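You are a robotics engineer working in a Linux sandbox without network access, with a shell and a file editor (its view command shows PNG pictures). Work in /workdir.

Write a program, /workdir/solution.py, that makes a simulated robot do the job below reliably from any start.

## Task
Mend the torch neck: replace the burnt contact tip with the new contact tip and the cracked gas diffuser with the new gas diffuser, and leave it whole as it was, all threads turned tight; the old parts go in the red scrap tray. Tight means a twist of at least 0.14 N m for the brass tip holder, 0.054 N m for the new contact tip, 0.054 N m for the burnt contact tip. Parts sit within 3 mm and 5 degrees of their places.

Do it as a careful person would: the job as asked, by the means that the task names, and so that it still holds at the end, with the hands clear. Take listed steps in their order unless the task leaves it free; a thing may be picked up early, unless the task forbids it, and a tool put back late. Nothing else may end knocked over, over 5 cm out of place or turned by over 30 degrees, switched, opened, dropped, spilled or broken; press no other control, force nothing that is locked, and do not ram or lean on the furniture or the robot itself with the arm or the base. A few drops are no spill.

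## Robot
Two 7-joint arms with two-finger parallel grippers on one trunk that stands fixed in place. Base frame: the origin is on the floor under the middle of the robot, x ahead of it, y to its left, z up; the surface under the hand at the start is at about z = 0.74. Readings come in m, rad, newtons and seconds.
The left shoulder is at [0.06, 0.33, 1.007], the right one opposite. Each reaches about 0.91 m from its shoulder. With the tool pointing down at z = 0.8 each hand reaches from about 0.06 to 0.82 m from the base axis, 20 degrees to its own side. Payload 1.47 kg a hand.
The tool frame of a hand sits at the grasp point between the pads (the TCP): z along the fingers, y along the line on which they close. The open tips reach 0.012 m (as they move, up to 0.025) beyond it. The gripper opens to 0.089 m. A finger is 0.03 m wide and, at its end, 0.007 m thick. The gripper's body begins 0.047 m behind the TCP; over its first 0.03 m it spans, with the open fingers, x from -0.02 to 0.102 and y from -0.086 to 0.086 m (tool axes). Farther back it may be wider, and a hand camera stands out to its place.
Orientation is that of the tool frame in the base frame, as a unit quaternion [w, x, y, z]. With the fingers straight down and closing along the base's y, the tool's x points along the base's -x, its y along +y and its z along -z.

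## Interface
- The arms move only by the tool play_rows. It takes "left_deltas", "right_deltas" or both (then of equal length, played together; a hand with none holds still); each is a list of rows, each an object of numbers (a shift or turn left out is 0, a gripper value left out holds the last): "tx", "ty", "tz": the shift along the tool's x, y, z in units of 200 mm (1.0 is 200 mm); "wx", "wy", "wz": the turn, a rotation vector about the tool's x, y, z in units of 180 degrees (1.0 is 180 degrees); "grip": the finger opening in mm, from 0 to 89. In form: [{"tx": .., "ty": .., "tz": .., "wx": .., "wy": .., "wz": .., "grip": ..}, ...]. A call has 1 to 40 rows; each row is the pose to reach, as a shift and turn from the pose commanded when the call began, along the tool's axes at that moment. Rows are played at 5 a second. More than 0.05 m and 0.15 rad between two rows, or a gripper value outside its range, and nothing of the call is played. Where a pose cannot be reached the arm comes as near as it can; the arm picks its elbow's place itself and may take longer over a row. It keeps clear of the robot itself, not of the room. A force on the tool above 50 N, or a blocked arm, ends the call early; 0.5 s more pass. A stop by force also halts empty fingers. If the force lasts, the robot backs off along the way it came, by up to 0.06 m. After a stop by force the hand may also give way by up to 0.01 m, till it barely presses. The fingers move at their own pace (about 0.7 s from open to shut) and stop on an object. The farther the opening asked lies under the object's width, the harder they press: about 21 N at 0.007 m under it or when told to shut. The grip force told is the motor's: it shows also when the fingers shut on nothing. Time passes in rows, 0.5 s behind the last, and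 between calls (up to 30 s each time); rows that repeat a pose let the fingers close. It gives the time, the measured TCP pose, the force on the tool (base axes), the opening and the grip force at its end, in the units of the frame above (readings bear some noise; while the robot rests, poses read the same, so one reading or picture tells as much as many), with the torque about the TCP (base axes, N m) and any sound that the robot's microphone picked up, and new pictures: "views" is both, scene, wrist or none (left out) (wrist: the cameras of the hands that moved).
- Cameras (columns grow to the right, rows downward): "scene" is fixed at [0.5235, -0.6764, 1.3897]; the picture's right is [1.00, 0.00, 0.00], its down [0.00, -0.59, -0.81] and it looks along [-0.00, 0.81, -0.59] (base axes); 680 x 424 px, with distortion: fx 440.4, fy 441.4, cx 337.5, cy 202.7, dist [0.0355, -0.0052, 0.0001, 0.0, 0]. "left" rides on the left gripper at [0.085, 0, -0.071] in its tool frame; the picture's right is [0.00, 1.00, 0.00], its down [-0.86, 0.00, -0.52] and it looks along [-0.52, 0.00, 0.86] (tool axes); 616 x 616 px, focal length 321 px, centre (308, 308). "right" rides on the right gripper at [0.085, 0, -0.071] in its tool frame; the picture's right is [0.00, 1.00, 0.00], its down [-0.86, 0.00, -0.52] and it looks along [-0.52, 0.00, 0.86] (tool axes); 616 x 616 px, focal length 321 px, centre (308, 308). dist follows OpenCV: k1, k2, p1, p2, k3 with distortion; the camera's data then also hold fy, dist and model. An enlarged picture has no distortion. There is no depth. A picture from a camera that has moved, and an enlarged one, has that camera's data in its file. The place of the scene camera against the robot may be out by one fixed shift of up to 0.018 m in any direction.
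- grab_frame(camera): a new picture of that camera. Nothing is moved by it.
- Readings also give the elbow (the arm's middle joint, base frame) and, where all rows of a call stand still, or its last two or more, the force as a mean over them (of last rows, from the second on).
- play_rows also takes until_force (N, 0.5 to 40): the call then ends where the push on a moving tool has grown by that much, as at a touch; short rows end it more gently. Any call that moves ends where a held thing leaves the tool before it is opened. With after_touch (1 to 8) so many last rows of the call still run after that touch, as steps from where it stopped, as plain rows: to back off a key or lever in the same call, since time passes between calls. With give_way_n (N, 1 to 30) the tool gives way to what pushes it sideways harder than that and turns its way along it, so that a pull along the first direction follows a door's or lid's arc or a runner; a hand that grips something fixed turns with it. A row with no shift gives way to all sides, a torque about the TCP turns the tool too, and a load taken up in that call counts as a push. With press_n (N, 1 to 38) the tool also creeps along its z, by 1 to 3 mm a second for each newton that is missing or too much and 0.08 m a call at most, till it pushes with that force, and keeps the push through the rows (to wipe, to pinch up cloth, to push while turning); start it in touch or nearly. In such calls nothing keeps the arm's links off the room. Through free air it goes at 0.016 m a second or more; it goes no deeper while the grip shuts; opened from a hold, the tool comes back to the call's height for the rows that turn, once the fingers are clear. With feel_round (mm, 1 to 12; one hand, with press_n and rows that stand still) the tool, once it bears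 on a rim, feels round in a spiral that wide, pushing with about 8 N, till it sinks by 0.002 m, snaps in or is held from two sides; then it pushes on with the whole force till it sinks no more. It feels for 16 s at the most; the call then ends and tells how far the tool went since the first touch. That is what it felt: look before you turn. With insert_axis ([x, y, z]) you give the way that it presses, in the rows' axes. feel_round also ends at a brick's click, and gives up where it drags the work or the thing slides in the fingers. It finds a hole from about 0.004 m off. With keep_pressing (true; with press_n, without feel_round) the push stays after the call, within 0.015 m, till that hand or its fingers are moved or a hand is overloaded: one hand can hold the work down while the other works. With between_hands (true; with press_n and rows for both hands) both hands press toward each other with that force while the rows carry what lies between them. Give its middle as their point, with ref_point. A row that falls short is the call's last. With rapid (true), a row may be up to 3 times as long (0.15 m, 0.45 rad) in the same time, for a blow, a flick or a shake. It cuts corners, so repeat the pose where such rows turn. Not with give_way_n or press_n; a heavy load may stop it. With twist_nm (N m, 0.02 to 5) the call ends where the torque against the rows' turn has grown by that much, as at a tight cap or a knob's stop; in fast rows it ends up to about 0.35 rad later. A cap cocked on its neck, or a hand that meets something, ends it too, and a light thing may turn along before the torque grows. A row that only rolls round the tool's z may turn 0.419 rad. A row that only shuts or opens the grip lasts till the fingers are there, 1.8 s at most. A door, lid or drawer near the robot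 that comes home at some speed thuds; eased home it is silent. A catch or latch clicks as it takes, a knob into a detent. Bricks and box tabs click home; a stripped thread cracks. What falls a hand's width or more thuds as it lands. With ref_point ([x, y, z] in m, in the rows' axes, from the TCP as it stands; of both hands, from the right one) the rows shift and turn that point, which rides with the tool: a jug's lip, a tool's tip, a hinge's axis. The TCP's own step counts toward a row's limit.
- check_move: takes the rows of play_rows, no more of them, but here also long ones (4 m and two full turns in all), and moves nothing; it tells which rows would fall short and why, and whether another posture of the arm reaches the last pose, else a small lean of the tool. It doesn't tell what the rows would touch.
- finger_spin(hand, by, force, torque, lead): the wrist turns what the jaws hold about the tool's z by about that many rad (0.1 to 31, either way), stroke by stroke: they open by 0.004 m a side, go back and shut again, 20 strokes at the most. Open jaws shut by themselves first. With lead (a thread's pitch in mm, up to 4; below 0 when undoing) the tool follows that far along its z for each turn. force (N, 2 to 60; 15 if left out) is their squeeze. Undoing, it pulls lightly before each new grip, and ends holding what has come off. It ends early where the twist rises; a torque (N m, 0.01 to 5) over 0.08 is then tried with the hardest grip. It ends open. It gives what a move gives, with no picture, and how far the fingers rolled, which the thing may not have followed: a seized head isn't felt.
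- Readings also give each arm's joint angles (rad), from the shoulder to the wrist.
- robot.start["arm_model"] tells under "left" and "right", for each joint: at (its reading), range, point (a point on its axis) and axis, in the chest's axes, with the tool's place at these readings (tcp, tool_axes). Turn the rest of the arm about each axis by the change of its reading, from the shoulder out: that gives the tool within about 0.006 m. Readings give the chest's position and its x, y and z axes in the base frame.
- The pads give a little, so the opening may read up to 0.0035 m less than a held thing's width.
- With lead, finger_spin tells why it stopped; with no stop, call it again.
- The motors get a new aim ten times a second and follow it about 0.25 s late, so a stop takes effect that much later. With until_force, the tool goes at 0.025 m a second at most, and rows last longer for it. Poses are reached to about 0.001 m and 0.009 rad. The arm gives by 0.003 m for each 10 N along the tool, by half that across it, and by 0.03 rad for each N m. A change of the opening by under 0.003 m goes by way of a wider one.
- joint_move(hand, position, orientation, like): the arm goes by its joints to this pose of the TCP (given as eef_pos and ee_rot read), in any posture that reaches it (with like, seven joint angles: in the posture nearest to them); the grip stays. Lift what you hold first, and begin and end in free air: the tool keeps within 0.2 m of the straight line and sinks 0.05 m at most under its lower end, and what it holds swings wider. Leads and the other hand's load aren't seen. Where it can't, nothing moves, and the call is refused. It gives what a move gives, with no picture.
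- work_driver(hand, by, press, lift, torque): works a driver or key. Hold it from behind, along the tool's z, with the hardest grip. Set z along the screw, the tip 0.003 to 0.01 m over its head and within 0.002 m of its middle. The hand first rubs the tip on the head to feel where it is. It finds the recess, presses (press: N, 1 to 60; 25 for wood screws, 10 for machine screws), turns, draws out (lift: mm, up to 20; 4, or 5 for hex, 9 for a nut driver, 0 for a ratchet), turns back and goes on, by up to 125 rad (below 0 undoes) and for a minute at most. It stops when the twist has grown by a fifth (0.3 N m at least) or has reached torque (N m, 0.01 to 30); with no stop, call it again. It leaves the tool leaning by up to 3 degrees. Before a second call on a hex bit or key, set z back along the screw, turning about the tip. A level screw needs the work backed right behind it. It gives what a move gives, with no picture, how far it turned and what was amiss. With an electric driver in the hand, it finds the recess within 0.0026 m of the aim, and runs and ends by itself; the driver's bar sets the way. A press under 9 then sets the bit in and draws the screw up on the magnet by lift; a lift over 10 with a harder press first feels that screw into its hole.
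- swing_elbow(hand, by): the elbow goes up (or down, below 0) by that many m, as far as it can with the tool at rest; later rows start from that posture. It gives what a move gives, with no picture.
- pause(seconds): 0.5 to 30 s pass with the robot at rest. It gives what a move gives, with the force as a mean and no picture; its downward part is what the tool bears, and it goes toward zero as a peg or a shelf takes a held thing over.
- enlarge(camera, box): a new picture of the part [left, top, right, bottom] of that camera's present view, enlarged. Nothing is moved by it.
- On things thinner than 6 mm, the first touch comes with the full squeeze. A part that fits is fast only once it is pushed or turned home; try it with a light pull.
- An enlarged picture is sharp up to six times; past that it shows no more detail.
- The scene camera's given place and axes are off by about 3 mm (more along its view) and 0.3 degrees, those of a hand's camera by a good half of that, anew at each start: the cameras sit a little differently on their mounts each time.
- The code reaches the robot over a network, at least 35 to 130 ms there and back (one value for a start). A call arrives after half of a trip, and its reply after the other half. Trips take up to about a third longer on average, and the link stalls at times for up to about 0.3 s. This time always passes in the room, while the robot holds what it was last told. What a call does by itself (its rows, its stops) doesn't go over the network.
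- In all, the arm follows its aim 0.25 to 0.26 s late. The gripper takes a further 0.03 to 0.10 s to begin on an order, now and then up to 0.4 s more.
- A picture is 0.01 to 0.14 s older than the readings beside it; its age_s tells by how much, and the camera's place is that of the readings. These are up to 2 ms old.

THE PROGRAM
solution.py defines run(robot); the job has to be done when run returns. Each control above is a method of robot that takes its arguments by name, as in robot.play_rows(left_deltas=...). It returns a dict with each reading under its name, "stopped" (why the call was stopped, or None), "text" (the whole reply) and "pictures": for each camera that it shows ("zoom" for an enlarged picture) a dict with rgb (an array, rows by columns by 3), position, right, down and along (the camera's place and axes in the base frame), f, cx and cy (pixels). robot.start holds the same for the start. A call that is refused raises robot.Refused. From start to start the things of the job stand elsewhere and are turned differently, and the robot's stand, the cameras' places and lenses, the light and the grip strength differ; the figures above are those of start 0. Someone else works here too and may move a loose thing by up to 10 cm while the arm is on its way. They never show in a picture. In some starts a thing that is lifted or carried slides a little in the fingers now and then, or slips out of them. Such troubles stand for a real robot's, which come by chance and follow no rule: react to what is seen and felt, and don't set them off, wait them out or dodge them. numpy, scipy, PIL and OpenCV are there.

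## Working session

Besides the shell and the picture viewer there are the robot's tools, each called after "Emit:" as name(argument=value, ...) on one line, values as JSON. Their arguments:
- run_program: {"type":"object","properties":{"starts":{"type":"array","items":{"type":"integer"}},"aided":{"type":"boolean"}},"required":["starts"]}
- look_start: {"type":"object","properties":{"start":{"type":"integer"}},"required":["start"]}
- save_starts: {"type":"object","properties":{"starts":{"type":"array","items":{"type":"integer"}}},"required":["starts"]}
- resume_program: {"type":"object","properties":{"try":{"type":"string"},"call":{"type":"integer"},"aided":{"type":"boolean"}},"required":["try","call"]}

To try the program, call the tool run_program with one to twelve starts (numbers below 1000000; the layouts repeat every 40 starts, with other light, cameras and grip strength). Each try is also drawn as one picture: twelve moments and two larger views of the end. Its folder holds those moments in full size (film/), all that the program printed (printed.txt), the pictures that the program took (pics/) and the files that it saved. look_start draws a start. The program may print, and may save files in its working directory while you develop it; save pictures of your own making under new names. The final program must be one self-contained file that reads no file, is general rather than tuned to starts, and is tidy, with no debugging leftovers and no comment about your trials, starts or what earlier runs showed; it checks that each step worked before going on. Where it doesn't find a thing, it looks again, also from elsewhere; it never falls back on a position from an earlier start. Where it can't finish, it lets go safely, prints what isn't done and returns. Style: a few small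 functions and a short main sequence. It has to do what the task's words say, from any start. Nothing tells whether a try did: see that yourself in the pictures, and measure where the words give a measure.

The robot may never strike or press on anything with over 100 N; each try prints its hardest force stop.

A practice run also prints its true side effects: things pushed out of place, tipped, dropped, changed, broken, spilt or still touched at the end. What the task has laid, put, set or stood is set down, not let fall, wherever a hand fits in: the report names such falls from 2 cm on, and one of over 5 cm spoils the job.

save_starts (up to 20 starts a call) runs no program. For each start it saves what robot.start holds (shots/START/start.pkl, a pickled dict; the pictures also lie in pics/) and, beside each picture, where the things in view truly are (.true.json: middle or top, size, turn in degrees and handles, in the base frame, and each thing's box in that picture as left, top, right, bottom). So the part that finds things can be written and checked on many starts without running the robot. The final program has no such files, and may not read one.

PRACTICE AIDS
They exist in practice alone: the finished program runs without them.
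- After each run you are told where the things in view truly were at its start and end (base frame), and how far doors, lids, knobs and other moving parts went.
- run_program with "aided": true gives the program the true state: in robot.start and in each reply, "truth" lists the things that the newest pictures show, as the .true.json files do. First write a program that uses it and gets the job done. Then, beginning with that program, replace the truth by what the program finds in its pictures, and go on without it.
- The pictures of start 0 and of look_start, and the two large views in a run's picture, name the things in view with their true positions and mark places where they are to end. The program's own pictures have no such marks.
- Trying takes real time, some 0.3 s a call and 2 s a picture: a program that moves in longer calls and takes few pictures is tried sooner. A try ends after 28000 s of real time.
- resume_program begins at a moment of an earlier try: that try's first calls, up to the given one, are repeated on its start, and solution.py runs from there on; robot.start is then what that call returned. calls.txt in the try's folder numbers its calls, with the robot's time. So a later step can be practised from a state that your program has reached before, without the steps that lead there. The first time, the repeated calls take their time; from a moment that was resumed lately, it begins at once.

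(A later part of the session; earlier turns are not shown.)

Emit:
run_program(starts=[0,2,17,22,24,25,28,31], aided=true)

```text
start 0: the program ran to its end; ended at 73 s after 69 calls; force stops 0; side effects: none; picture: runs/012_start0/film.png
truly, at the start (base frame, m): new gas diffuser middle [0.503, 0.086, 0.749], turned 62.0 degrees; new contact tip middle [0.532, 0.311, 0.756], turned -14.0 degrees; copper nozzle middle [0.595, 0.0, 0.879], turned -90.0 degrees; burnt contact tip middle [0.595, 0.0, 0.904], turned -90.0 degrees; neck scrap tray top [0.532, -0.197, 0.744], turned -63.0 degrees
truly, at the end (base frame, m): new gas diffuser middle [0.503, 0.086, 0.749], turned 62.0 degrees; new contact tip middle [0.532, 0.311, 0.756], turned -14.0 degrees; copper nozzle middle [0.595, 0.0, 0.879], turned -90.0 degrees; burnt contact tip middle [0.595, 0.0, 0.904], turned -90.0 degrees; neck scrap tray top [0.532, -0.197, 0.744], turned -63.0 degrees; red scrap tray middle [0.532, -0.197, 0.752], turned -63.0 degrees
left 0 0 True [-0.0003 -0.0003  0.0001] [ 0.1146 -0.    ] [ 3.005 -0.934 -1.887  1.227 -0.871  1.536 -2.166] 12.3
left -90 0 False [-0.0043  0.0013  0.0404] [-57.7423   0.1453] [ 3.063 -1.353 -1.157  1.117 -1.55   2.032 -3.061] 19.9
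left -180 0 False [-0.0104  0.0013  0.0384] [-59.3366   0.7965] [ 3.056 -1.415 -1.075  1.178 -1.621  2.073 -3.058] 24.7
left -31.662431855580223 30 True [ 0.0003 -0.0006  0.0004] [-31.6374  30.0416] [ 2.595 -1.658 -1.171  1.965 -1.888  1.613 -2.365] 27.9
left -60 25 True [-0.0005  0.0004 -0.0004] [-59.7805  24.677 ] [ 2.604 -1.646 -1.154  1.789 -1.635  1.571 -2.965] 31.8
grip force 17.2 0.0001
right 0 0 True [-0.0005  0.0002 -0.0001] [ 0.1146 -0.    ] [ 0.883  0.614 -0.49   1.278  0.284  1.318 -2.744] 41.7
right -90 0 True [-0.0002 -0.0004  0.0005] [-89.8381  -0.0814] [ 1.045  0.698 -0.773  1.255  0.478  1.375 -1.272] 48.6
right -180 0 True [-0.0005  0.0002 -0.0007] [-180.0001    0.1146] [ 1.159  0.794 -1.004  1.246  0.651  1.433  0.22 ] 53.8
right 20 30 True [ 0.0003 -0.0006  0.0002] [19.6913 29.9291] [ 1.148  0.225 -0.59   2.056  0.009  0.389 -2.894] 63.3
right -30 25 True [-0.0001  0.      0.    ] [-30.0458  25.0992] [ 1.319  0.52  -0.766  1.63  -0.063  0.944 -1.929] 67.7
grip force 16.9 0.0
left hand would fall short: row 1 (row 1: the arm is stretched; short by 0.068 m and 0.0 rad; no clear posture reaches the last pose from here; it does with the tool turned by [0.0, -0.524, 0.0] rad about the base axes)
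{'stopped': None, 'text': 'every row is in reach', 'every row is in reach': '', 'truth': [{'name': 'new gas diffuser', 'centre': [0.503, 0.086, 0.749], 'size': [0.019, 0.019, 0.018], 'yaw': 62.0, 'tilt': 0, 'foot_top_z': [0.74, 0.758]}, {'name': 'new contact tip', 'centre': [0.532, 0.311, 0.756], 'size': [0.012, 0.012, 0.033], 'yaw': -14.0, 'tilt': 0, 'foot_top_z': [0.74, 0.773]}, {'name': 'copper nozzle', 'centre': [0.595, 0.0, 0.879], 'size': [0.026, 0.026, 0.081], 'yaw': -90.0, 'tilt': 0, 'foot_top_z': [0.838, 0.919]}, {'name': 'burnt contact tip', 'centre': [0.595, 0.0, 0.904], 'size': [0.012, 0.012, 0.033], 'yaw': -90.0, 'tilt': 0, 'foot_top_z': [0.887, 0.92]}, {'name': 'neck scrap tray', 'top': [0.532, -0.197, 0.744], 'size': [0.114, 0.084], 'yaw': -63.0}, {'name': 'red scrap tray', 'centre': [0.532, -0.197, 0.752], 'size': [0.12, 0.09, 0.025], 'yaw': -63.0, 'tilt': 0, 'foot_top_z': [0.74, 0.765]}], 'pictures': {}}

start 2: the program ran to its end; ended at 72 s after 67 calls; force stops 0; side effects: none; picture: runs/012_start2/film.png
truly, at the start (base frame, m): new gas diffuser middle [0.587, 0.014, 0.749], turned 79.0 degrees; new contact tip middle [0.554, -0.024, 0.756], turned -84.0 degrees; copper nozzle middle [0.545, -0.1, 0.879], turned -90.0 degrees; burnt contact tip middle [0.545, -0.1, 0.904], turned -90.0 degrees; neck scrap tray top [0.511, -0.304, 0.744], turned -55.0 degrees
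truly, at the end (base frame, m): new gas diffuser middle [0.587, 0.014, 0.749], turned 79.0 degrees; new contact tip middle [0.554, -0.024, 0.756], turned -84.0 degrees; copper nozzle middle [0.545, -0.1, 0.879], turned -90.0 degrees; burnt contact tip middle [0.545, -0.1, 0.904], turned -90.0 degrees; neck scrap tray top [0.511, -0.304, 0.744], turned -55.0 degrees; red scrap tray middle [0.511, -0.304, 0.752], turned -55.0 degrees
left 0 0 True [-0.0006  0.0004  0.0004] [ 0. -0.] [ 0.764  0.656 -0.061  1.141  0.038  1.346 -2.435] 12.3
left -90 0 False [-0.0016  0.      0.0408] [-62.93     0.1955] [ 0.194  1.307  1.92   0.934 -1.559  2.002 -3.061] 21.6
left -180 0 False [-0.0016  0.      0.0408] [-62.93     0.1955] [ 0.194  1.307  1.92   0.934 -1.559  2.002 -3.061] 26.3
left -41.554266732015094 30 True [0.0003 0.0003 0.0005] [-41.6719  30.0327] [-0.34   1.614  1.939  1.887 -1.874  1.566 -2.386] 29.3
left -60 25 True [0.0001 0.0007 0.0001] [-59.7281  25.1133] [-0.309  1.641  1.986  1.754 -1.724  1.581 -2.787] 32.8
grip force 23.0 0.0
right 0 0 True [-0.0002  0.0006 -0.0009] [ 0.1146 -0.    ] [ 1.225  0.344 -0.895  1.772  0.291  1.166 -2.901] 42.4
right -90 0 True [ 0.     -0.0008  0.0001] [-89.9197  -0.1623] [ 1.403  0.475 -1.157  1.751  0.466  1.232 -1.45 ] 47.6
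right -180 0 True [-0.0002 -0.0003 -0.0007] [-180.344    -0.1139] [ 1.534  0.731 -1.442  1.737  0.749  1.36  -0.049] 52.9
right 20 30 True [-0.0003 -0.0004 -0.0001] [20.0044 30.0386] [ 1.857 -0.473 -1.36   2.332 -1.014  0.574 -2.307] 62.5
right -30 25 True [-0.0005  0.0007  0.0001] [-29.7948  24.9512] [ 1.81   0.23  -1.271  2.082 -0.229  0.794 -1.908] 66.8
grip force 22.7 0.0002
left hand would fall short: row 1 (row 1: the arm is stretched; short by 0.069 m and 0.0 rad; no clear posture reaches the last pose from here; it does with the tool turned by [0.0, -0.524, 0.0] rad about the base axes)
{'stopped': None, 'text': 'every row is in reach', 'every row is in reach': '', 'truth': [{'name': 'new gas diffuser', 'centre': [0.587, 0.014, 0.749], 'size': [0.019, 0.019, 0.018], 'yaw': 79.0, 'tilt': 0, 'foot_top_z': [0.74, 0.758]}, {'name': 'new contact tip', 'centre': [0.554, -0.024, 0.756], 'size': [0.012, 0.012, 0.033], 'yaw': -84.0, 'tilt': 0, 'foot_top_z': [0.74, 0.773]}, {'name': 'copper nozzle', 'centre': [0.545, -0.1, 0.879], 'size': [0.026, 0.026, 0.081], 'yaw': -90.0, 'tilt': 0, 'foot_top_z': [0.838, 0.919]}, {'name': 'burnt contact tip', 'centre': [0.545, -0.1, 0.904], 'size': [0.012, 0.012, 0.033], 'yaw': -90.0, 'tilt': 0, 'foot_top_z': [0.887, 0.92]}, {'name': 'neck scrap tray', 'top': [0.511, -0.304, 0.744], 'size': [0.114, 0.084], 'yaw': -55.0}, {'name': 'red scrap tray', 'centre': [0.511, -0.304, 0.752], 'size': [0.12, 0.09, 0.025], 'yaw': -55.0, 'tilt': 0, 'foot_top_z': [0.74, 0.765]}], 'pictures': {}}

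start 17: the program ran to its end; ended at 83 s after 76 calls; force stops 0; side effects: none; picture: runs/012_start17/film.png
truly, at the start (base frame, m): new gas diffuser middle [0.61, 0.112, 0.749], turned -110.0 degrees; new contact tip middle [0.593, -0.119, 0.746], turned 1.0 degrees; copper nozzle middle [0.545, -0.05, 0.879], turned -90.0 degrees; burnt contact tip middle [0.545, -0.05, 0.904], turned -90.0 degrees; neck scrap tray top [0.551, -0.246, 0.744], turned -106.0 degrees; red scrap tray middle [0.551, -0.246, 0.752], turned -106.0 degrees
truly, at the end (base frame, m): new gas diffuser middle [0.61, 0.112, 0.749], turned -110.0 degrees; new contact tip middle [0.593, -0.119, 0.746], turned 1.0 degrees; copper nozzle middle [0.545, -0.05, 0.879], turned -90.0 degrees; burnt contact tip middle [0.545, -0.05, 0.904], turned -90.0 degrees; neck scrap tray top [0.551, -0.246, 0.744], turned -106.0 degrees; red scrap tray middle [0.551, -0.246, 0.752], turned -106.0 degrees
left 0 0 True [ 0.0002 -0.0001 -0.0008] [ 0. -0.] [ 1.03   0.569 -0.513  1.358  0.279  1.286 -2.635] 12.1
left -90 0 False [0.001  0.002  0.0394] [-65.25     0.1583] [ 0.017  1.41   2.066  1.173 -1.611  2.086 -3.06 ] 21.5
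left -180 0 False [0.001  0.002  0.0394] [-65.25     0.1583] [ 0.017  1.41   2.066  1.173 -1.611  2.086 -3.06 ] 26.5
left -38.0731478564857 30 True [-0.0003  0.0002 -0.0003] [-38.4919  30.0218] [-0.44   1.735  2.016  2.021 -1.93   1.682 -2.377] 30.7
left -60 25 True [ 0.0005 -0.     -0.0005] [-60.0316  25.3039] [-0.44   1.705  2.026  1.876 -1.721  1.628 -2.822] 35.1
grip force 18.4 0.0
right 0 0 True [ 0.0007 -0.0001  0.0004] [0.1145 0.1147] [ 1.218  0.428 -0.841  1.658  0.337  1.206 -2.843] 47.7
right -90 0 True [ 0.0006  0.0005 -0.0001] [-90.0005  -0.2431] [ 1.408  0.578 -1.138  1.641  0.55   1.283 -1.403] 54.1
right -180 0 True [ 0.0002  0.0002 -0.0005] [-179.8854    0.1146] [ 1.511  0.799 -1.398  1.618  0.798  1.415  0.024] 60.3
right 20 30 True [-0.0001  0.0002 -0.0005] [19.9521 30.1144] [ 2.049 -0.208 -1.497  2.279 -0.716  0.438 -2.403] 71.7
right -30 25 True [ 0.     -0.0001 -0.0005] [-29.8286  25.4362] [ 1.768  0.405 -1.201  1.963 -0.035  0.834 -1.969] 77.7
grip force 15.8 0.0
left hand would fall short: row 1 (row 1: joint 7 at its end (1 is at the shoulder); short by 0.067 m and 0.0 rad; no clear posture reaches the last pose from here; it does with the tool turned by [0.0, -0.524, 0.0] rad about the base axes)
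{'stopped': None, 'text': 'every row is in reach', 'every row is in reach': '', 'truth': [{'name': 'new gas diffuser', 'centre': [0.61, 0.112, 0.749], 'size': [0.019, 0.019, 0.018], 'yaw': -110.0, 'tilt': 0, 'foot_top_z': [0.74, 0.758]}, {'name': 'new contact tip', 'centre': [0.593, -0.119, 0.746], 'size': [0.012, 0.012, 0.033], 'yaw': 1.0, 'tilt': 90, 'foot_top_z': [0.738, 0.754]}, {'name': 'copper nozzle', 'centre': [0.545, -0.05, 0.879], 'size': [0.026, 0.026, 0.081], 'yaw': -90.0, 'tilt': 0, 'foot_top_z': [0.838, 0.919]}, {'name': 'burnt contact tip', 'centre': [0.545, -0.05, 0.904], 'size': [0.012, 0.012, 0.033], 'yaw': -90.0, 'tilt': 0, 'foot_top_z': [0.887, 0.92]}, {'name': 'neck scrap tray', 'top': [0.551, -0.246, 0.744], 'size': [0.114, 0.084], 'yaw': -106.0}, {'name': 'red scrap tray', 'centre': [0.551, -0.246, 0.752], 'size': [0.12, 0.09, 0.025], 'yaw': -106.0, 'tilt': 0, 'foot_top_z': [0.74, 0.765]}], 'pictures': {}}

start 22: the program ran to its end; ended at 60 s after 61 calls; force stops 0; side effects: none; picture: runs/012_start22/film.png
truly, at the start (base frame, m): new gas diffuser middle [0.562, 0.266, 0.749], turned -6.0 degrees; new contact tip middle [0.544, 0.019, 0.756], turned 70.0 degrees; copper nozzle middle [0.645, 0.05, 0.879], turned -90.0 degrees; burnt contact tip middle [0.645, 0.05, 0.904], turned -90.0 degrees; neck scrap tray top [0.639, -0.108, 0.744], turned -113.0 degrees
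truly, at the end (base frame, m): new gas diffuser middle [0.562, 0.266, 0.749], turned -6.0 degrees; new contact tip middle [0.544, 0.019, 0.756], turned 70.0 degrees; copper nozzle middle [0.645, 0.05, 0.879], turned -90.0 degrees; burnt contact tip middle [0.645, 0.05, 0.904], turned -90.0 degrees; neck scrap tray top [0.639, -0.108, 0.744], turned -113.0 degrees
left 0 0 True [0.0002 0.0008 0.0008] [0.0002 0.2292] [ 0.78   0.719 -0.562  1.131  0.367  1.382 -2.875] 13.2
left -90 0 False [0.002  0.0011 0.0398] [-46.0063   0.0607] [-0.077  1.286  1.878  0.904 -1.527  1.983 -3.065] 20.6
left -180 0 False [0.002  0.0011 0.0398] [-46.0063   0.0607] [-0.077  1.286  1.878  0.904 -1.527  1.983 -3.065] 25.3
left -25.569664812752492 30 True [-0.0001 -0.0007  0.0002] [-25.5667  30.2826] [-0.639  1.56   1.901  1.885 -1.836  1.508 -2.37 ] 29.2
left -60 25 False [-0.0028  0.0007  0.0445] [-56.6858  25.6495] [-0.562  1.574  2.049  1.637 -1.58   1.602 -3.058] 36.0
grip force 19.4 0.0001
right skip 0 0
right skip -90 0
right skip -180 0
right 20 30 True [ 0.0003 -0.0001 -0.0002] [20.1244 29.9245] [ 0.899  0.426 -0.332  1.747 -0.002  0.483 -2.862] 47.8
right -30 25 True [-0.0003  0.0003 -0.0008] [-29.9258  24.6997] [ 1.052  0.745 -0.536  1.197 -0.051  1.107 -1.93 ] 52.9
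grip force 22.5 0.0
left hand would fall short: row 1 (row 1: the arm is stretched; short by 0.067 m and 0.0 rad; no clear posture reaches the last pose from here; it does with the tool turned by [0.0, -0.524, 0.0] rad about the base axes)
{'stopped': None, 'text': 'every row is in reach', 'every row is in reach': '', 'truth': [{'name': 'new gas diffuser', 'centre': [0.562, 0.266, 0.749], 'size': [0.019, 0.019, 0.018], 'yaw': -6.0, 'tilt': 0, 'foot_top_z': [0.74, 0.758]}, {'name': 'new contact tip', 'centre': [0.544, 0.019, 0.756], 'size': [0.012, 0.012, 0.033], 'yaw': 70.0, 'tilt': 0, 'foot_top_z': [0.74, 0.773]}, {'name': 'copper nozzle', 'centre': [0.645, 0.05, 0.879], 'size': [0.026, 0.026, 0.081], 'yaw': -90.0, 'tilt': 0, 'foot_top_z': [0.838, 0.919]}, {'name': 'burnt contact tip', 'centre': [0.645, 0.05, 0.904], 'size': [0.012, 0.012, 0.033], 'yaw': -90.0, 'tilt': 0, 'foot_top_z': [0.887, 0.92]}, {'name': 'neck scrap tray', 'top': [0.639, -0.108, 0.744], 'size': [0.114, 0.084], 'yaw': -113.0}], 'pictures': {}}

start 24: the program ran to its end; ended at 79 s after 74 calls; force stops 0; side effects: none; picture: runs/012_start24/film.png
truly, at the start (base frame, m): new gas diffuser middle [0.592, -0.006, 0.749], turned 29.0 degrees; new contact tip middle [0.644, 0.225, 0.756], turned 159.0 degrees; copper nozzle middle [0.545, 0.1, 0.879], turned -90.0 degrees; burnt contact tip middle [0.545, 0.1, 0.904], turned -90.0 degrees; neck scrap tray top [0.515, -0.121, 0.744], turned -76.0 degrees
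truly, at the end (base frame, m): new gas diffuser middle [0.592, -0.006, 0.749], turned 29.0 degrees; new contact tip middle [0.644, 0.225, 0.756], turned 159.0 degrees; copper nozzle middle [0.545, 0.1, 0.879], turned -90.0 degrees; burnt contact tip middle [0.545, 0.1, 0.904], turned -90.0 degrees; neck scrap tray top [0.515, -0.121, 0.744], turned -76.0 degrees; red scrap tray middle [0.515, -0.121, 0.752], turned -76.0 degrees
left 0 0 True [ 0.0009 -0.0003 -0.    ] [ 0. -0.] [ 0.827  0.253 -0.429  1.772  0.115  1.141 -2.78 ] 11.7
left -90 0 False [0.0018 0.0002 0.0412] [-64.0108  -0.    ] [-0.389  1.541  2.189  1.567 -1.536  2.19  -3.06 ] 19.2
left -180 0 False [0.0019 0.0002 0.0412] [-64.0108  -0.    ] [-0.389  1.541  2.189  1.566 -1.536  2.19  -3.06 ] 23.8
left -25.357344709741504 30 True [ 0.0004 -0.0003  0.0005] [-25.588   30.1879] [-0.867  1.73   2.023  2.297 -1.819  1.689 -2.278] 27.4
left -60 25 True [ 0.0004 -0.     -0.001 ] [-59.7281  25.1133] [-0.869  1.752  2.04   2.108 -1.56   1.634 -2.986] 31.9
grip force 22.7 0.0
right 0 0 True [-0.0001 -0.0006  0.0003] [ 0. -0.] [ 0.902  0.674 -0.29   1.136  0.183  1.356 -2.508] 43.7
right -90 0 True [-0.0005  0.     -0.001 ] [-90.  -0.] [ 1.059  0.721 -0.56   1.131  0.367  1.382 -1.023] 48.8
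right -180 0 True [0.0007 0.0003 0.0001] [-180.2288    0.344 ] [ 1.169  0.803 -0.803  1.096  0.553  1.447  0.471] 55.6
right 20 30 True [ 0.0004 -0.0003  0.0011] [19.8843 29.8863] [ 0.733  0.267  0.042  1.92  -0.45   0.517 -2.374] 66.6
right -30 25 True [0.0006 0.     0.0001] [-29.7738  24.6268] [ 0.939  0.55  -0.072  1.386 -0.421  1.162 -1.581] 71.5
grip force 22.2 0.0
left hand would fall short: row 1 (row 1: joint 7 at its end (1 is at the shoulder); short by 0.067 m and 0.0 rad; no clear posture reaches the last pose from here; it does with the tool turned by [0.0, -0.524, 0.0] rad about the base axes)
{'stopped': None, 'text': 'every row is in reach', 'every row is in reach': '', 'truth': [{'name': 'new gas diffuser', 'centre': [0.592, -0.006, 0.749], 'size': [0.019, 0.019, 0.018], 'yaw': 29.0, 'tilt': 0, 'foot_top_z': [0.74, 0.758]}, {'name': 'new contact tip', 'centre': [0.644, 0.225, 0.756], 'size': [0.012, 0.012, 0.033], 'yaw': 159.0, 'tilt': 0, 'foot_top_z': [0.74, 0.773]}, {'name': 'copper nozzle', 'centre': [0.545, 0.1, 0.879], 'size': [0.026, 0.026, 0.081], 'yaw': -90.0, 'tilt': 0, 'foot_top_z': [0.838, 0.919]}, {'name': 'burnt contact tip', 'centre': [0.545, 0.1, 0.904], 'size': [0.012, 0.012, 0.033], 'yaw': -90.0, 'tilt': 0, 'foot_top_z': [0.887, 0.92]}, {'name': 'neck scrap tray', 'top': [0.515, -0.121, 0.744], 'size': [0.114, 0.084], 'yaw': -76.0}, {'name': 'red scrap tray', 'centre': [0.515, -0.121, 0.752], 'size': [0.12, 0.09, 0.025], 'yaw': -76.0, 'tilt': 0, 'foot_top_z': [0.74, 0.765]}], 'pictures': {}}

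start 25: the program ran to its end; ended at 82 s after 72 calls; force stops 0; side effects: none; picture: runs/012_start25/film.png
truly, at the start (base frame, m): new gas diffuser middle [0.489, 0.006, 0.749], turned -101.0 degrees; new contact tip middle [0.624, 0.22, 0.756], turned -153.0 degrees; copper nozzle middle [0.545, 0.0, 0.879], turned -90.0 degrees; burnt contact tip middle [0.545, 0.0, 0.904], turned -90.0 degrees; neck scrap tray top [0.487, -0.17, 0.744], turned -76.0 degrees; red scrap tray middle [0.487, -0.17, 0.752], turned -76.0 degrees
truly, at the end (base frame, m): new gas diffuser middle [0.489, 0.006, 0.749], turned -101.0 degrees; new contact tip middle [0.624, 0.22, 0.756], turned -153.0 degrees; copper nozzle middle [0.545, 0.0, 0.879], turned -90.0 degrees; burnt contact tip middle [0.545, 0.0, 0.904], turned -90.0 degrees; neck scrap tray top [0.487, -0.17, 0.744], turned -76.0 degrees; red scrap tray middle [0.487, -0.17, 0.752], turned -76.0 degrees
left 0 0 True [-0.0005 -0.0003 -0.001 ] [ 0. -0.] [ 0.965  0.44  -0.461  1.532  0.202  1.218 -2.67 ] 12.8
left -90 0 False [ 0.0004 -0.0007  0.0398] [-66.0766  -0.0961] [-0.147  1.419  2.061  1.333 -1.527  2.082 -3.061] 22.0
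left -180 0 False [ 0.0004 -0.0007  0.0397] [-66.1727  -0.096 ] [-0.147  1.419  2.061  1.333 -1.527  2.082 -3.061] 27.7
left -34.25349894698086 30 True [-0.0001 -0.001   0.0005] [-34.7852  30.1342] [-0.588  1.719  2.007  2.126 -1.883  1.674 -2.335] 32.7
left -60 25 True [ 0.001  -0.0001 -0.0002] [-59.5086  24.9297] [-0.574  1.73   2.04   1.965 -1.674  1.648 -2.859] 37.3
grip force 19.0 0.0
right 0 0 True [ 0.0003 -0.0002 -0.0007] [ 0. -0.] [ 0.932  0.435 -0.421  1.531  0.185  1.216 -2.66 ] 49.8
right -90 0 True [-0.0006 -0.0005 -0.0009] [-90.1621  -0.1621] [ 1.11   0.476 -0.654  1.534  0.304  1.232 -1.159] 55.8
right -180 0 True [ 0.0003  0.0001 -0.0004] [-179.8851    0.1142] [ 1.292  0.579 -0.93   1.515  0.48   1.288  0.3  ] 62.0
right 20 30 True [-0.0004 -0.0003  0.0005] [20.1056 29.9807] [ 1.124  0.073 -0.504  2.206 -0.293  0.382 -2.616] 72.5
right -30 25 True [0.0002 0.     0.0008] [-30.2045  25.2247] [ 1.253  0.326 -0.557  1.794 -0.305  0.949 -1.717] 76.7
grip force 20.1 0.0
left hand would fall short: row 1 (row 1: joint 7 at its end (1 is at the shoulder); short by 0.067 m and 0.0 rad; no clear posture reaches the last pose from here; it does with the tool turned by [0.0, -0.524, 0.0] rad about the base axes)
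{'stopped': None, 'text': 'every row is in reach', 'every row is in reach': '', 'truth': [{'name': 'new gas diffuser', 'centre': [0.489, 0.006, 0.749], 'size': [0.019, 0.019, 0.018], 'yaw': -101.0, 'tilt': 0, 'foot_top_z': [0.74, 0.758]}, {'name': 'new contact tip', 'centre': [0.624, 0.22, 0.756], 'size': [0.012, 0.012, 0.033], 'yaw': -153.0, 'tilt': 0, 'foot_top_z': [0.74, 0.773]}, {'name': 'copper nozzle', 'centre': [0.545, 0.0, 0.879], 'size': [0.026, 0.026, 0.081], 'yaw': -90.0, 'tilt': 0, 'foot_top_z': [0.838, 0.919]}, {'name': 'burnt contact tip', 'centre': [0.545, 0.0, 0.904], 'size': [0.012, 0.012, 0.033], 'yaw': -90.0, 'tilt': 0, 'foot_top_z': [0.887, 0.92]}, {'name': 'neck scrap tray', 'top': [0.487, -0.17, 0.744], 'size': [0.114, 0.084], 'yaw': -76.0}, {'name': 'red scrap tray', 'centre': [0.487, -0.17, 0.752], 'size': [0.12, 0.09, 0.025], 'yaw': -76.0, 'tilt': 0, 'foot_top_z': [0.74, 0.765]}], 'pictures': {}}

start 28: the program ran to its end; ended at 52 s after 54 calls; force stops 0; side effects: none; picture: runs/012_start28/film.png
truly, at the start (base frame, m): new gas diffuser middle [0.544, 0.104, 0.749], turned -94.0 degrees; new contact tip middle [0.547, -0.002, 0.756], turned -6.0 degrees; copper nozzle middle [0.645, 0.1, 0.879], turned -90.0 degrees; burnt contact tip middle [0.645, 0.1, 0.904], turned -90.0 degrees; neck scrap tray top [0.642, -0.044, 0.744], turned -110.0 degrees
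truly, at the end (base frame, m): new gas diffuser middle [0.544, 0.104, 0.749], turned -94.0 degrees; new contact tip middle [0.547, -0.002, 0.756], turned -6.0 degrees; copper nozzle middle [0.645, 0.1, 0.879], turned -90.0 degrees; burnt contact tip middle [0.645, 0.1, 0.904], turned -90.0 degrees; neck scrap tray top [0.642, -0.044, 0.744], turned -110.0 degrees
left 0 0 True [-0.0003 -0.0002 -0.0001] [0.1146 0.1146] [ 2.847 -0.878 -1.972  1.243 -0.792  1.491 -2.372] 13.7
left -90 0 False [-0.0003  0.0008  0.0396] [-46.7732   0.0455] [ 2.909 -1.374 -1.122  1.087 -1.597  2.056 -3.065] 20.7
left -180 0 False [-0.0003  0.0008  0.0396] [-46.7732   0.0455] [ 2.909 -1.374 -1.122  1.087 -1.597  2.056 -3.065] 25.3
left -21.46955820944742 30 True [ 0.     -0.0001 -0.0002] [-21.2009  29.9957] [ 2.436 -1.716 -1.136  1.97  -1.929  1.66  -2.381] 28.6
left -60 25 False [-0.0017 -0.0007  0.0446] [-53.6644  26.0093] [ 2.501 -1.67  -1.009  1.714 -1.637  1.688 -3.056] 35.2
grip force 22.1 0.0002
right skip 0 0
right skip -90 0
right skip -180 0
right 20 30 True [-0.0005 -0.0008  0.0005] [20.0322 29.9103] [ 1.005  0.536 -0.405  1.595  0.056  0.552 -2.829] 46.2
right skip -30 25
grip force 21.8 0.0
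left hand would fall short: row 1 (row 1: joint 7 at its end (1 is at the shoulder); short by 0.068 m and 0.0 rad; no clear posture reaches the last pose from here; it does with the tool turned by [0.0, -0.524, 0.0] rad about the base axes)
{'stopped': None, 'text': 'every row is in reach', 'every row is in reach': '', 'truth': [{'name': 'new gas diffuser', 'centre': [0.544, 0.104, 0.749], 'size': [0.019, 0.019, 0.018], 'yaw': -94.0, 'tilt': 0, 'foot_top_z': [0.74, 0.758]}, {'name': 'new contact tip', 'centre': [0.547, -0.002, 0.756], 'size': [0.012, 0.012, 0.033], 'yaw': -6.0, 'tilt': 0, 'foot_top_z': [0.74, 0.773]}, {'name': 'copper nozzle', 'centre': [0.645, 0.1, 0.879], 'size': [0.026, 0.026, 0.081], 'yaw': -90.0, 'tilt': 0, 'foot_top_z': [0.838, 0.919]}, {'name': 'burnt contact tip', 'centre': [0.645, 0.1, 0.904], 'size': [0.012, 0.012, 0.033], 'yaw': -90.0, 'tilt': 0, 'foot_top_z': [0.887, 0.92]}, {'name': 'neck scrap tray', 'top': [0.642, -0.044, 0.744], 'size': [0.114, 0.084], 'yaw': -110.0}], 'pictures': {}}

start 31: the program ran to its end; ended at 77 s after 71 calls; force stops 0; side effects: none; picture: runs/012_start31/film.png
truly, at the start (base frame, m): new gas diffuser middle [0.525, -0.104, 0.749], turned -132.0 degrees; new contact tip middle [0.4, -0.023, 0.756], turned 118.0 degrees; copper nozzle middle [0.595, -0.05, 0.879], turned -90.0 degrees; burnt contact tip middle [0.595, -0.05, 0.904], turned -90.0 degrees; neck scrap tray top [0.581, -0.229, 0.744], turned -54.0 degrees
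truly, at the end (base frame, m): new gas diffuser middle [0.525, -0.104, 0.749], turned -132.0 degrees; new contact tip middle [0.4, -0.023, 0.756], turned 118.0 degrees; copper nozzle middle [0.595, -0.05, 0.879], turned -90.0 degrees; burnt contact tip middle [0.595, -0.05, 0.904], turned -90.0 degrees; neck scrap tray top [0.581, -0.229, 0.744], turned -54.0 degrees; red scrap tray middle [0.581, -0.229, 0.752], turned -54.0 degrees
left 0 0 True [-0.0002  0.0001  0.0006] [ 0. -0.] [ 0.759  0.71  -0.244  1.066  0.161  1.381 -2.599] 14.0
left -90 0 False [-0.001   0.0051  0.0388] [-54.7699   0.2562] [ 0.112  1.319  1.946  0.89  -1.604  2.012 -3.056] 21.6
left -180 0 False [-0.001   0.0051  0.0388] [-54.7699   0.2562] [ 0.112  1.319  1.946  0.888 -1.604  2.012 -3.056] 26.5
left -35.36820317723312 30 True [-0.0001 -0.0003 -0.0003] [-35.3943  29.5751] [-0.41   1.651  1.965  1.852 -1.906  1.597 -2.41 ] 30.5
left -60 25 True [ 0.0004 -0.0003 -0.0008] [-60.004   25.1102] [-0.377  1.681  2.025  1.693 -1.73   1.604 -2.937] 34.9
grip force 21.9 0.0
right 0 0 True [-0.0001  0.0002 -0.    ] [ 0. -0.] [ 1.096  0.621 -0.864  1.419  0.475  1.316 -2.936] 45.0
right -90 0 True [ 0.0008 -0.0005  0.0001] [-90.1621   0.0809] [ 1.23   0.77  -1.141  1.398  0.693  1.407 -1.475] 50.3
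right -180 0 True [-0.0002 -0.0003 -0.    ] [-179.885    0.229] [ 1.29   0.909 -1.34   1.381  0.883  1.513  0.009] 56.5
right 20 30 True [0.0004 0.0002 0.0008] [20.0322 29.9103] [ 1.391  0.178 -0.904  2.157  0.14   0.36  -3.075] 67.1
right -30 25 True [-0.0006 -0.0001  0.0002] [-29.8929  25.0264] [ 1.44   0.463 -0.948  1.789 -0.023  0.867 -2.021] 71.4
grip force 22.4 0.0001
left hand would fall short: row 1 (row 1: joint 7 at its end (1 is at the shoulder); short by 0.066 m and 0.0 rad; no clear posture reaches the last pose from here; it does with the tool turned by [0.0, -0.524, 0.0] rad about the base axes)
{'stopped': None, 'text': 'every row is in reach', 'every row is in reach': '', 'truth': [{'name': 'new gas diffuser', 'centre': [0.525, -0.104, 0.749], 'size': [0.019, 0.019, 0.018], 'yaw': -132.0, 'tilt': 0, 'foot_top_z': [0.74, 0.758]}, {'name': 'new contact tip', 'centre': [0.4, -0.023, 0.756], 'size': [0.012, 0.012, 0.033], 'yaw': 118.0, 'tilt': 0, 'foot_top_z': [0.74, 0.773]}, {'name': 'copper nozzle', 'centre': [0.595, -0.05, 0.879], 'size': [0.026, 0.026, 0.081], 'yaw': -90.0, 'tilt': 0, 'foot_top_z': [0.838, 0.919]}, {'name': 'burnt contact tip', 'centre': [0.595, -0.05, 0.904], 'size': [0.012, 0.012, 0.033], 'yaw': -90.0, 'tilt': 0, 'foot_top_z': [0.887, 0.92]}, {'name': 'neck scrap tray', 'top': [0.581, -0.229, 0.744], 'size': [0.114, 0.084], 'yaw': -54.0}, {'name': 'red scrap tray', 'centre': [0.581, -0.229, 0.752], 'size': [0.12, 0.09, 0.025], 'yaw': -54.0, 'tilt': 0, 'foot_top_z': [0.74, 0.765]}], 'pictures': {}}
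```

```bash
cd /workdir; ls runs; for d in runs/01[2-9]*; do echo $d; grep -v "^{'stopped" $d/printed.txt | cut -c1-170; done | head -70; grep -h "grip force" runs/01[2-9]*/printed.txt; grep -h "^{'stopped" runs/012*/printed.txt | cut -c1-600
```

```text
002_start1
004_start0
005_start0
006_start0
007_start0
008_start0
009_start0
010_start0
011_start0
012_start0
012_start17
012_start2
012_start22
012_start24
012_start25
012_start28
012_start31
runs/012_start0
left 0 0 True [-0.0003 -0.0003  0.0001] [ 0.1146 -0.    ] [ 3.005 -0.934 -1.887  1.227 -0.871  1.536 -2.166] 12.3
left -90 0 False [-0.0043  0.0013  0.0404] [-57.7423   0.1453] [ 3.063 -1.353 -1.157  1.117 -1.55   2.032 -3.061] 19.9
left -180 0 False [-0.0104  0.0013  0.0384] [-59.3366   0.7965] [ 3.056 -1.415 -1.075  1.178 -1.621  2.073 -3.058] 24.7
left -31.662431855580223 30 True [ 0.0003 -0.0006  0.0004] [-31.6374  30.0416] [ 2.595 -1.658 -1.171  1.965 -1.888  1.613 -2.365] 27.9
left -60 25 True [-0.0005  0.0004 -0.0004] [-59.7805  24.677 ] [ 2.604 -1.646 -1.154  1.789 -1.635  1.571 -2.965] 31.8
grip force 17.2 0.0001
right 0 0 True [-0.0005  0.0002 -0.0001] [ 0.1146 -0.    ] [ 0.883  0.614 -0.49   1.278  0.284  1.318 -2.744] 41.7
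right -90 0 True [-0.0002 -0.0004  0.0005] [-89.8381  -0.0814] [ 1.045  0.698 -0.773  1.255  0.478  1.375 -1.272] 48.6
right -180 0 True [-0.0005  0.0002 -0.0007] [-180.0001    0.1146] [ 1.159  0.794 -1.004  1.246  0.651  1.433  0.22 ] 53.8
right 20 30 True [ 0.0003 -0.0006  0.0002] [19.6913 29.9291] [ 1.148  0.225 -0.59   2.056  0.009  0.389 -2.894] 63.3
right -30 25 True [-0.0001  0.      0.    ] [-30.0458  25.0992] [ 1.319  0.52  -0.766  1.63  -0.063  0.944 -1.929] 67.7
grip force 16.9 0.0
left hand would fall short: row 1 (row 1: the arm is stretched; short by 0.068 m and 0.0 rad; no clear posture reaches the last pose from here; it does with the tool turn
runs/012_start17
left 0 0 True [ 0.0002 -0.0001 -0.0008] [ 0. -0.] [ 1.03   0.569 -0.513  1.358  0.279  1.286 -2.635] 12.1
left -90 0 False [0.001  0.002  0.0394] [-65.25     0.1583] [ 0.017  1.41   2.066  1.173 -1.611  2.086 -3.06 ] 21.5
left -180 0 False [0.001  0.002  0.0394] [-65.25     0.1583] [ 0.017  1.41   2.066  1.173 -1.611  2.086 -3.06 ] 26.5
left -38.0731478564857 30 True [-0.0003  0.0002 -0.0003] [-38.4919  30.0218] [-0.44   1.735  2.016  2.021 -1.93   1.682 -2.377] 30.7
left -60 25 True [ 0.0005 -0.     -0.0005] [-60.0316  25.3039] [-0.44   1.705  2.026  1.876 -1.721  1.628 -2.822] 35.1
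grip force 18.4 0.0
right 0 0 True [ 0.0007 -0.0001  0.0004] [0.1145 0.1147] [ 1.218  0.428 -0.841  1.658  0.337  1.206 -2.843] 47.7
right -90 0 True [ 0.0006  0.0005 -0.0001] [-90.0005  -0.2431] [ 1.408  0.578 -1.138  1.641  0.55   1.283 -1.403] 54.1
right -180 0 True [ 0.0002  0.0002 -0.0005] [-179.8854    0.1146] [ 1.511  0.799 -1.398  1.618  0.798  1.415  0.024] 60.3
right 20 30 True [-0.0001  0.0002 -0.0005] [19.9521 30.1144] [ 2.049 -0.208 -1.497  2.279 -0.716  0.438 -2.403] 71.7
right -30 25 True [ 0.     -0.0001 -0.0005] [-29.8286  25.4362] [ 1.768  0.405 -1.201  1.963 -0.035  0.834 -1.969] 77.7
grip force 15.8 0.0
left hand would fall short: row 1 (row 1: joint 7 at its end (1 is at the shoulder); short by 0.067 m and 0.0 rad; no clear posture reaches the last pose from here; it do
runs/012_start2
left 0 0 True [-0.0006  0.0004  0.0004] [ 0. -0.] [ 0.764  0.656 -0.061  1.141  0.038  1.346 -2.435] 12.3
left -90 0 False [-0.0016  0.      0.0408] [-62.93     0.1955] [ 0.194  1.307  1.92   0.934 -1.559  2.002 -3.061] 21.6
left -180 0 False [-0.0016  0.      0.0408] [-62.93     0.1955] [ 0.194  1.307  1.92   0.934 -1.559  2.002 -3.061] 26.3
left -41.554266732015094 30 True [0.0003 0.0003 0.0005] [-41.6719  30.0327] [-0.34   1.614  1.939  1.887 -1.874  1.566 -2.386] 29.3
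left -60 25 True [0.0001 0.0007 0.0001] [-59.7281  25.1133] [-0.309  1.641  1.986  1.754 -1.724  1.581 -2.787] 32.8
grip force 23.0 0.0
right 0 0 True [-0.0002  0.0006 -0.0009] [ 0.1146 -0.    ] [ 1.225  0.344 -0.895  1.772  0.291  1.166 -2.901] 42.4
right -90 0 True [ 0.     -0.0008  0.0001] [-89.9197  -0.1623] [ 1.403  0.475 -1.157  1.751  0.466  1.232 -1.45 ] 47.6
right -180 0 True [-0.0002 -0.0003 -0.0007] [-180.344    -0.1139] [ 1.534  0.731 -1.442  1.737  0.749  1.36  -0.049] 52.9
right 20 30 True [-0.0003 -0.0004 -0.0001] [20.0044 30.0386] [ 1.857 -0.473 -1.36   2.332 -1.014  0.574 -2.307] 62.5
right -30 25 True [-0.0005  0.0007  0.0001] [-29.7948  24.9512] [ 1.81   0.23  -1.271  2.082 -0.229  0.794 -1.908] 66.8
grip force 22.7 0.0002
left hand would fall short: row 1 (row 1: the arm is stretched; short by 0.069 m and 0.0 rad; no clear posture reaches the last pose from here; it does with the tool turn
runs/012_start22
left 0 0 True [0.0002 0.0008 0.0008] [0.0002 0.2292] [ 0.78   0.719 -0.562  1.131  0.367  1.382 -2.875] 13.2
left -90 0 False [0.002  0.0011 0.0398] [-46.0063   0.0607] [-0.077  1.286  1.878  0.904 -1.527  1.983 -3.065] 20.6
left -180 0 False [0.002  0.0011 0.0398] [-46.0063   0.0607] [-0.077  1.286  1.878  0.904 -1.527  1.983 -3.065] 25.3
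left -25.569664812752492 30 True [-0.0001 -0.0007  0.0002] [-25.5667  30.2826] [-0.639  1.56   1.901  1.885 -1.836  1.508 -2.37 ] 29.2
left -60 25 False [-0.0028  0.0007  0.0445] [-56.6858  25.6495] [-0.562  1.574  2.049  1.637 -1.58   1.602 -3.058] 36.0
grip force 19.4 0.0001
right skip 0 0
right skip -90 0
right skip -180 0
right 20 30 True [ 0.0003 -0.0001 -0.0002] [20.1244 29.9245] [ 0.899  0.426 -0.332  1.747 -0.002  0.483 -2.862] 47.8
right -30 25 True [-0.0003  0.0003 -0.0008] [-29.9258  24.6997] [ 1.052  0.745 -0.536  1.197 -0.051  1.107 -1.93 ] 52.9
grip force 22.5 0.0
left hand would fall short: row 1 (row 1: the arm is stretched; short by 0.067 m and 0.0 rad; no clear posture reaches the last pose from here; it does with the tool turn
runs/012_start24
left 0 0 True [ 0.0009 -0.0003 -0.    ] [ 0. -0.] [ 0.827  0.253 -0.429  1.772  0.115  1.141 -2.78 ] 11.7
left -90 0 False [0.0018 0.0002 0.0412] [-64.0108  -0.    ] [-0.389  1.541  2.189  1.567 -1.536  2.19  -3.06 ] 19.2
left -180 0 False [0.0019 0.0002 0.0412] [-64.0108  -0.    ] [-0.389  1.541  2.189  1.566 -1.536  2.19  -3.06 ] 23.8
left -25.357344709741504 30 True [ 0.0004 -0.0003  0.0005] [-25.588   30.1879] [-0.867  1.73   2.023  2.297 -1.819  1.689 -2.278] 27.4
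left -60 25 True [ 0.0004 -0.     -0.001 ] [-59.7281  25.1133] [-0.869  1.752  2.04   2.108 -1.56   1.634 -2.986] 31.9
grip force 22.7 0.0
right 0 0 True [-0.0001 -0.0006  0.0003] [ 0. -0.] [ 0.902  0.674 -0.29   1.136  0.183  1.356 -2.508] 43.7
right -90 0 True [-0.0005  0.     -0.001 ] [-90.  -0.] [ 1.059  0.721 -0.56   1.131  0.367  1.382 -1.023] 48.8
right -180 0 True [0.0007 0.0003 0.0001] [-180.2288    0.344 ] [ 1.169  0.803 -0.803  1.096  0.553  1.447  0.471] 55.6
right 20 30 True [ 0.0004 -0.0003  0.0011] [19.8843 29.8863] [ 0.733  0.267  0.042  1.92  -0.45   0.517 -2.374] 66.6
right -30 25 True [0.0006 0.     0.0001] [-29.7738  24.6268] [ 0.939  0.55  -0.072  1.386 -0.421  1.162 -1.581] 71.5
grip force 22.2 0.0
left hand would fall short: row 1 (row 1: joint 7 at its end (1 is at the shoulder); short by 0.067 m and 0.0 rad; no clear posture reaches the last pose from here; it do
grip force 17.2 0.0001
grip force 16.9 0.0
grip force 18.4 0.0
grip force 15.8 0.0
grip force 23.0 0.0
grip force 22.7 0.0002
grip force 19.4 0.0001
grip force 22.5 0.0
grip force 22.7 0.0
grip force 22.2 0.0
grip force 19.0 0.0
grip force 20.1 0.0
grip force 22.1 0.0002
grip force 21.8 0.0
grip force 21.9 0.0
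grip force 22.4 0.0001
{'stopped': None, 'text': 'every row is in reach', 'every row is in reach': '', 'truth': [{'name': 'new gas diffuser', 'centre': [0.503, 0.086, 0.749], 'size': [0.019, 0.019, 0.018], 'yaw': 62.0, 'tilt': 0, 'foot_top_z': [0.74, 0.758]}, {'name': 'new contact tip', 'centre': [0.532, 0.311, 0.756], 'size': [0.012, 0.012, 0.033], 'yaw': -14.0, 'tilt': 0, 'foot_top_z': [0.74, 0.773]}, {'name': 'copper nozzle', 'centre': [0.595, 0.0, 0.879], 'size': [0.026, 0.026, 0.081], 'yaw': -90.0, 'tilt': 0, 'foot_top_z': [0.838, 0.919]}, {'name': 'burnt contact tip', 'centre': [0.595, 0.0, 0.904], 'size': [0.
{'stopped': None, 'text': 'every row is in reach', 'every row is in reach': '', 'truth': [{'name': 'new gas diffuser', 'centre': [0.61, 0.112, 0.749], 'size': [0.019, 0.019, 0.018], 'yaw': -110.0, 'tilt': 0, 'foot_top_z': [0.74, 0.758]}, {'name': 'new contact tip', 'centre': [0.593, -0.119, 0.746], 'size': [0.012, 0.012, 0.033], 'yaw': 1.0, 'tilt': 90, 'foot_top_z': [0.738, 0.754]}, {'name': 'copper nozzle', 'centre': [0.545, -0.05, 0.879], 'size': [0.026, 0.026, 0.081], 'yaw': -90.0, 'tilt': 0, 'foot_top_z': [0.838, 0.919]}, {'name': 'burnt contact tip', 'centre': [0.545, -0.05, 0.904], 'size
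{'stopped': None, 'text': 'every row is in reach', 'every row is in reach': '', 'truth': [{'name': 'new gas diffuser', 'centre': [0.587, 0.014, 0.749], 'size': [0.019, 0.019, 0.018], 'yaw': 79.0, 'tilt': 0, 'foot_top_z': [0.74, 0.758]}, {'name': 'new contact tip', 'centre': [0.554, -0.024, 0.756], 'size': [0.012, 0.012, 0.033], 'yaw': -84.0, 'tilt': 0, 'foot_top_z': [0.74, 0.773]}, {'name': 'copper nozzle', 'centre': [0.545, -0.1, 0.879], 'size': [0.026, 0.026, 0.081], 'yaw': -90.0, 'tilt': 0, 'foot_top_z': [0.838, 0.919]}, {'name': 'burnt contact tip', 'centre': [0.545, -0.1, 0.904], 'size': 
{'stopped': None, 'text': 'every row is in reach', 'every row is in reach': '', 'truth': [{'name': 'new gas diffuser', 'centre': [0.562, 0.266, 0.749], 'size': [0.019, 0.019, 0.018], 'yaw': -6.0, 'tilt': 0, 'foot_top_z': [0.74, 0.758]}, {'name': 'new contact tip', 'centre': [0.544, 0.019, 0.756], 'size': [0.012, 0.012, 0.033], 'yaw': 70.0, 'tilt': 0, 'foot_top_z': [0.74, 0.773]}, {'name': 'copper nozzle', 'centre': [0.645, 0.05, 0.879], 'size': [0.026, 0.026, 0.081], 'yaw': -90.0, 'tilt': 0, 'foot_top_z': [0.838, 0.919]}, {'name': 'burnt contact tip', 'centre': [0.645, 0.05, 0.904], 'size': [0
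{'stopped': None, 'text': 'every row is in reach', 'every row is in reach': '', 'truth': [{'name': 'new gas diffuser', 'centre': [0.592, -0.006, 0.749], 'size': [0.019, 0.019, 0.018], 'yaw': 29.0, 'tilt': 0, 'foot_top_z': [0.74, 0.758]}, {'name': 'new contact tip', 'centre': [0.644, 0.225, 0.756], 'size': [0.012, 0.012, 0.033], 'yaw': 159.0, 'tilt': 0, 'foot_top_z': [0.74, 0.773]}, {'name': 'copper nozzle', 'centre': [0.545, 0.1, 0.879], 'size': [0.026, 0.026, 0.081], 'yaw': -90.0, 'tilt': 0, 'foot_top_z': [0.838, 0.919]}, {'name': 'burnt contact tip', 'centre': [0.545, 0.1, 0.904], 'size': [0
{'stopped': None, 'text': 'every row is in reach', 'every row is in reach': '', 'truth': [{'name': 'new gas diffuser', 'centre': [0.489, 0.006, 0.749], 'size': [0.019, 0.019, 0.018], 'yaw': -101.0, 'tilt': 0, 'foot_top_z': [0.74, 0.758]}, {'name': 'new contact tip', 'centre': [0.624, 0.22, 0.756], 'size': [0.012, 0.012, 0.033], 'yaw': -153.0, 'tilt': 0, 'foot_top_z': [0.74, 0.773]}, {'name': 'copper nozzle', 'centre': [0.545, 0.0, 0.879], 'size': [0.026, 0.026, 0.081], 'yaw': -90.0, 'tilt': 0, 'foot_top_z': [0.838, 0.919]}, {'name': 'burnt contact tip', 'centre': [0.545, 0.0, 0.904], 'size': [
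{'stopped': None, 'text': 'every row is in reach', 'every row is in reach': '', 'truth': [{'name': 'new gas diffuser', 'centre': [0.544, 0.104, 0.749], 'size': [0.019, 0.019, 0.018], 'yaw': -94.0, 'tilt': 0, 'foot_top_z': [0.74, 0.758]}, {'name': 'new contact tip', 'centre': [0.547, -0.002, 0.756], 'size': [0.012, 0.012, 0.033], 'yaw': -6.0, 'tilt': 0, 'foot_top_z': [0.74, 0.773]}, {'name': 'copper nozzle', 'centre': [0.645, 0.1, 0.879], 'size': [0.026, 0.026, 0.081], 'yaw': -90.0, 'tilt': 0, 'foot_top_z': [0.838, 0.919]}, {'name': 'burnt contact tip', 'centre': [0.645, 0.1, 0.904], 'size': [0
{'stopped': None, 'text': 'every row is in reach', 'every row is in reach': '', 'truth': [{'name': 'new gas diffuser', 'centre': [0.525, -0.104, 0.749], 'size': [0.019, 0.019, 0.018], 'yaw': -132.0, 'tilt': 0, 'foot_top_z': [0.74, 0.758]}, {'name': 'new contact tip', 'centre': [0.4, -0.023, 0.756], 'size': [0.012, 0.012, 0.033], 'yaw': 118.0, 'tilt': 0, 'foot_top_z': [0.74, 0.773]}, {'name': 'copper nozzle', 'centre': [0.595, -0.05, 0.879], 'size': [0.026, 0.026, 0.081], 'yaw': -90.0, 'tilt': 0, 'foot_top_z': [0.838, 0.919]}, {'name': 'burnt contact tip', 'centre': [0.595, -0.05, 0.904], 'size
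```

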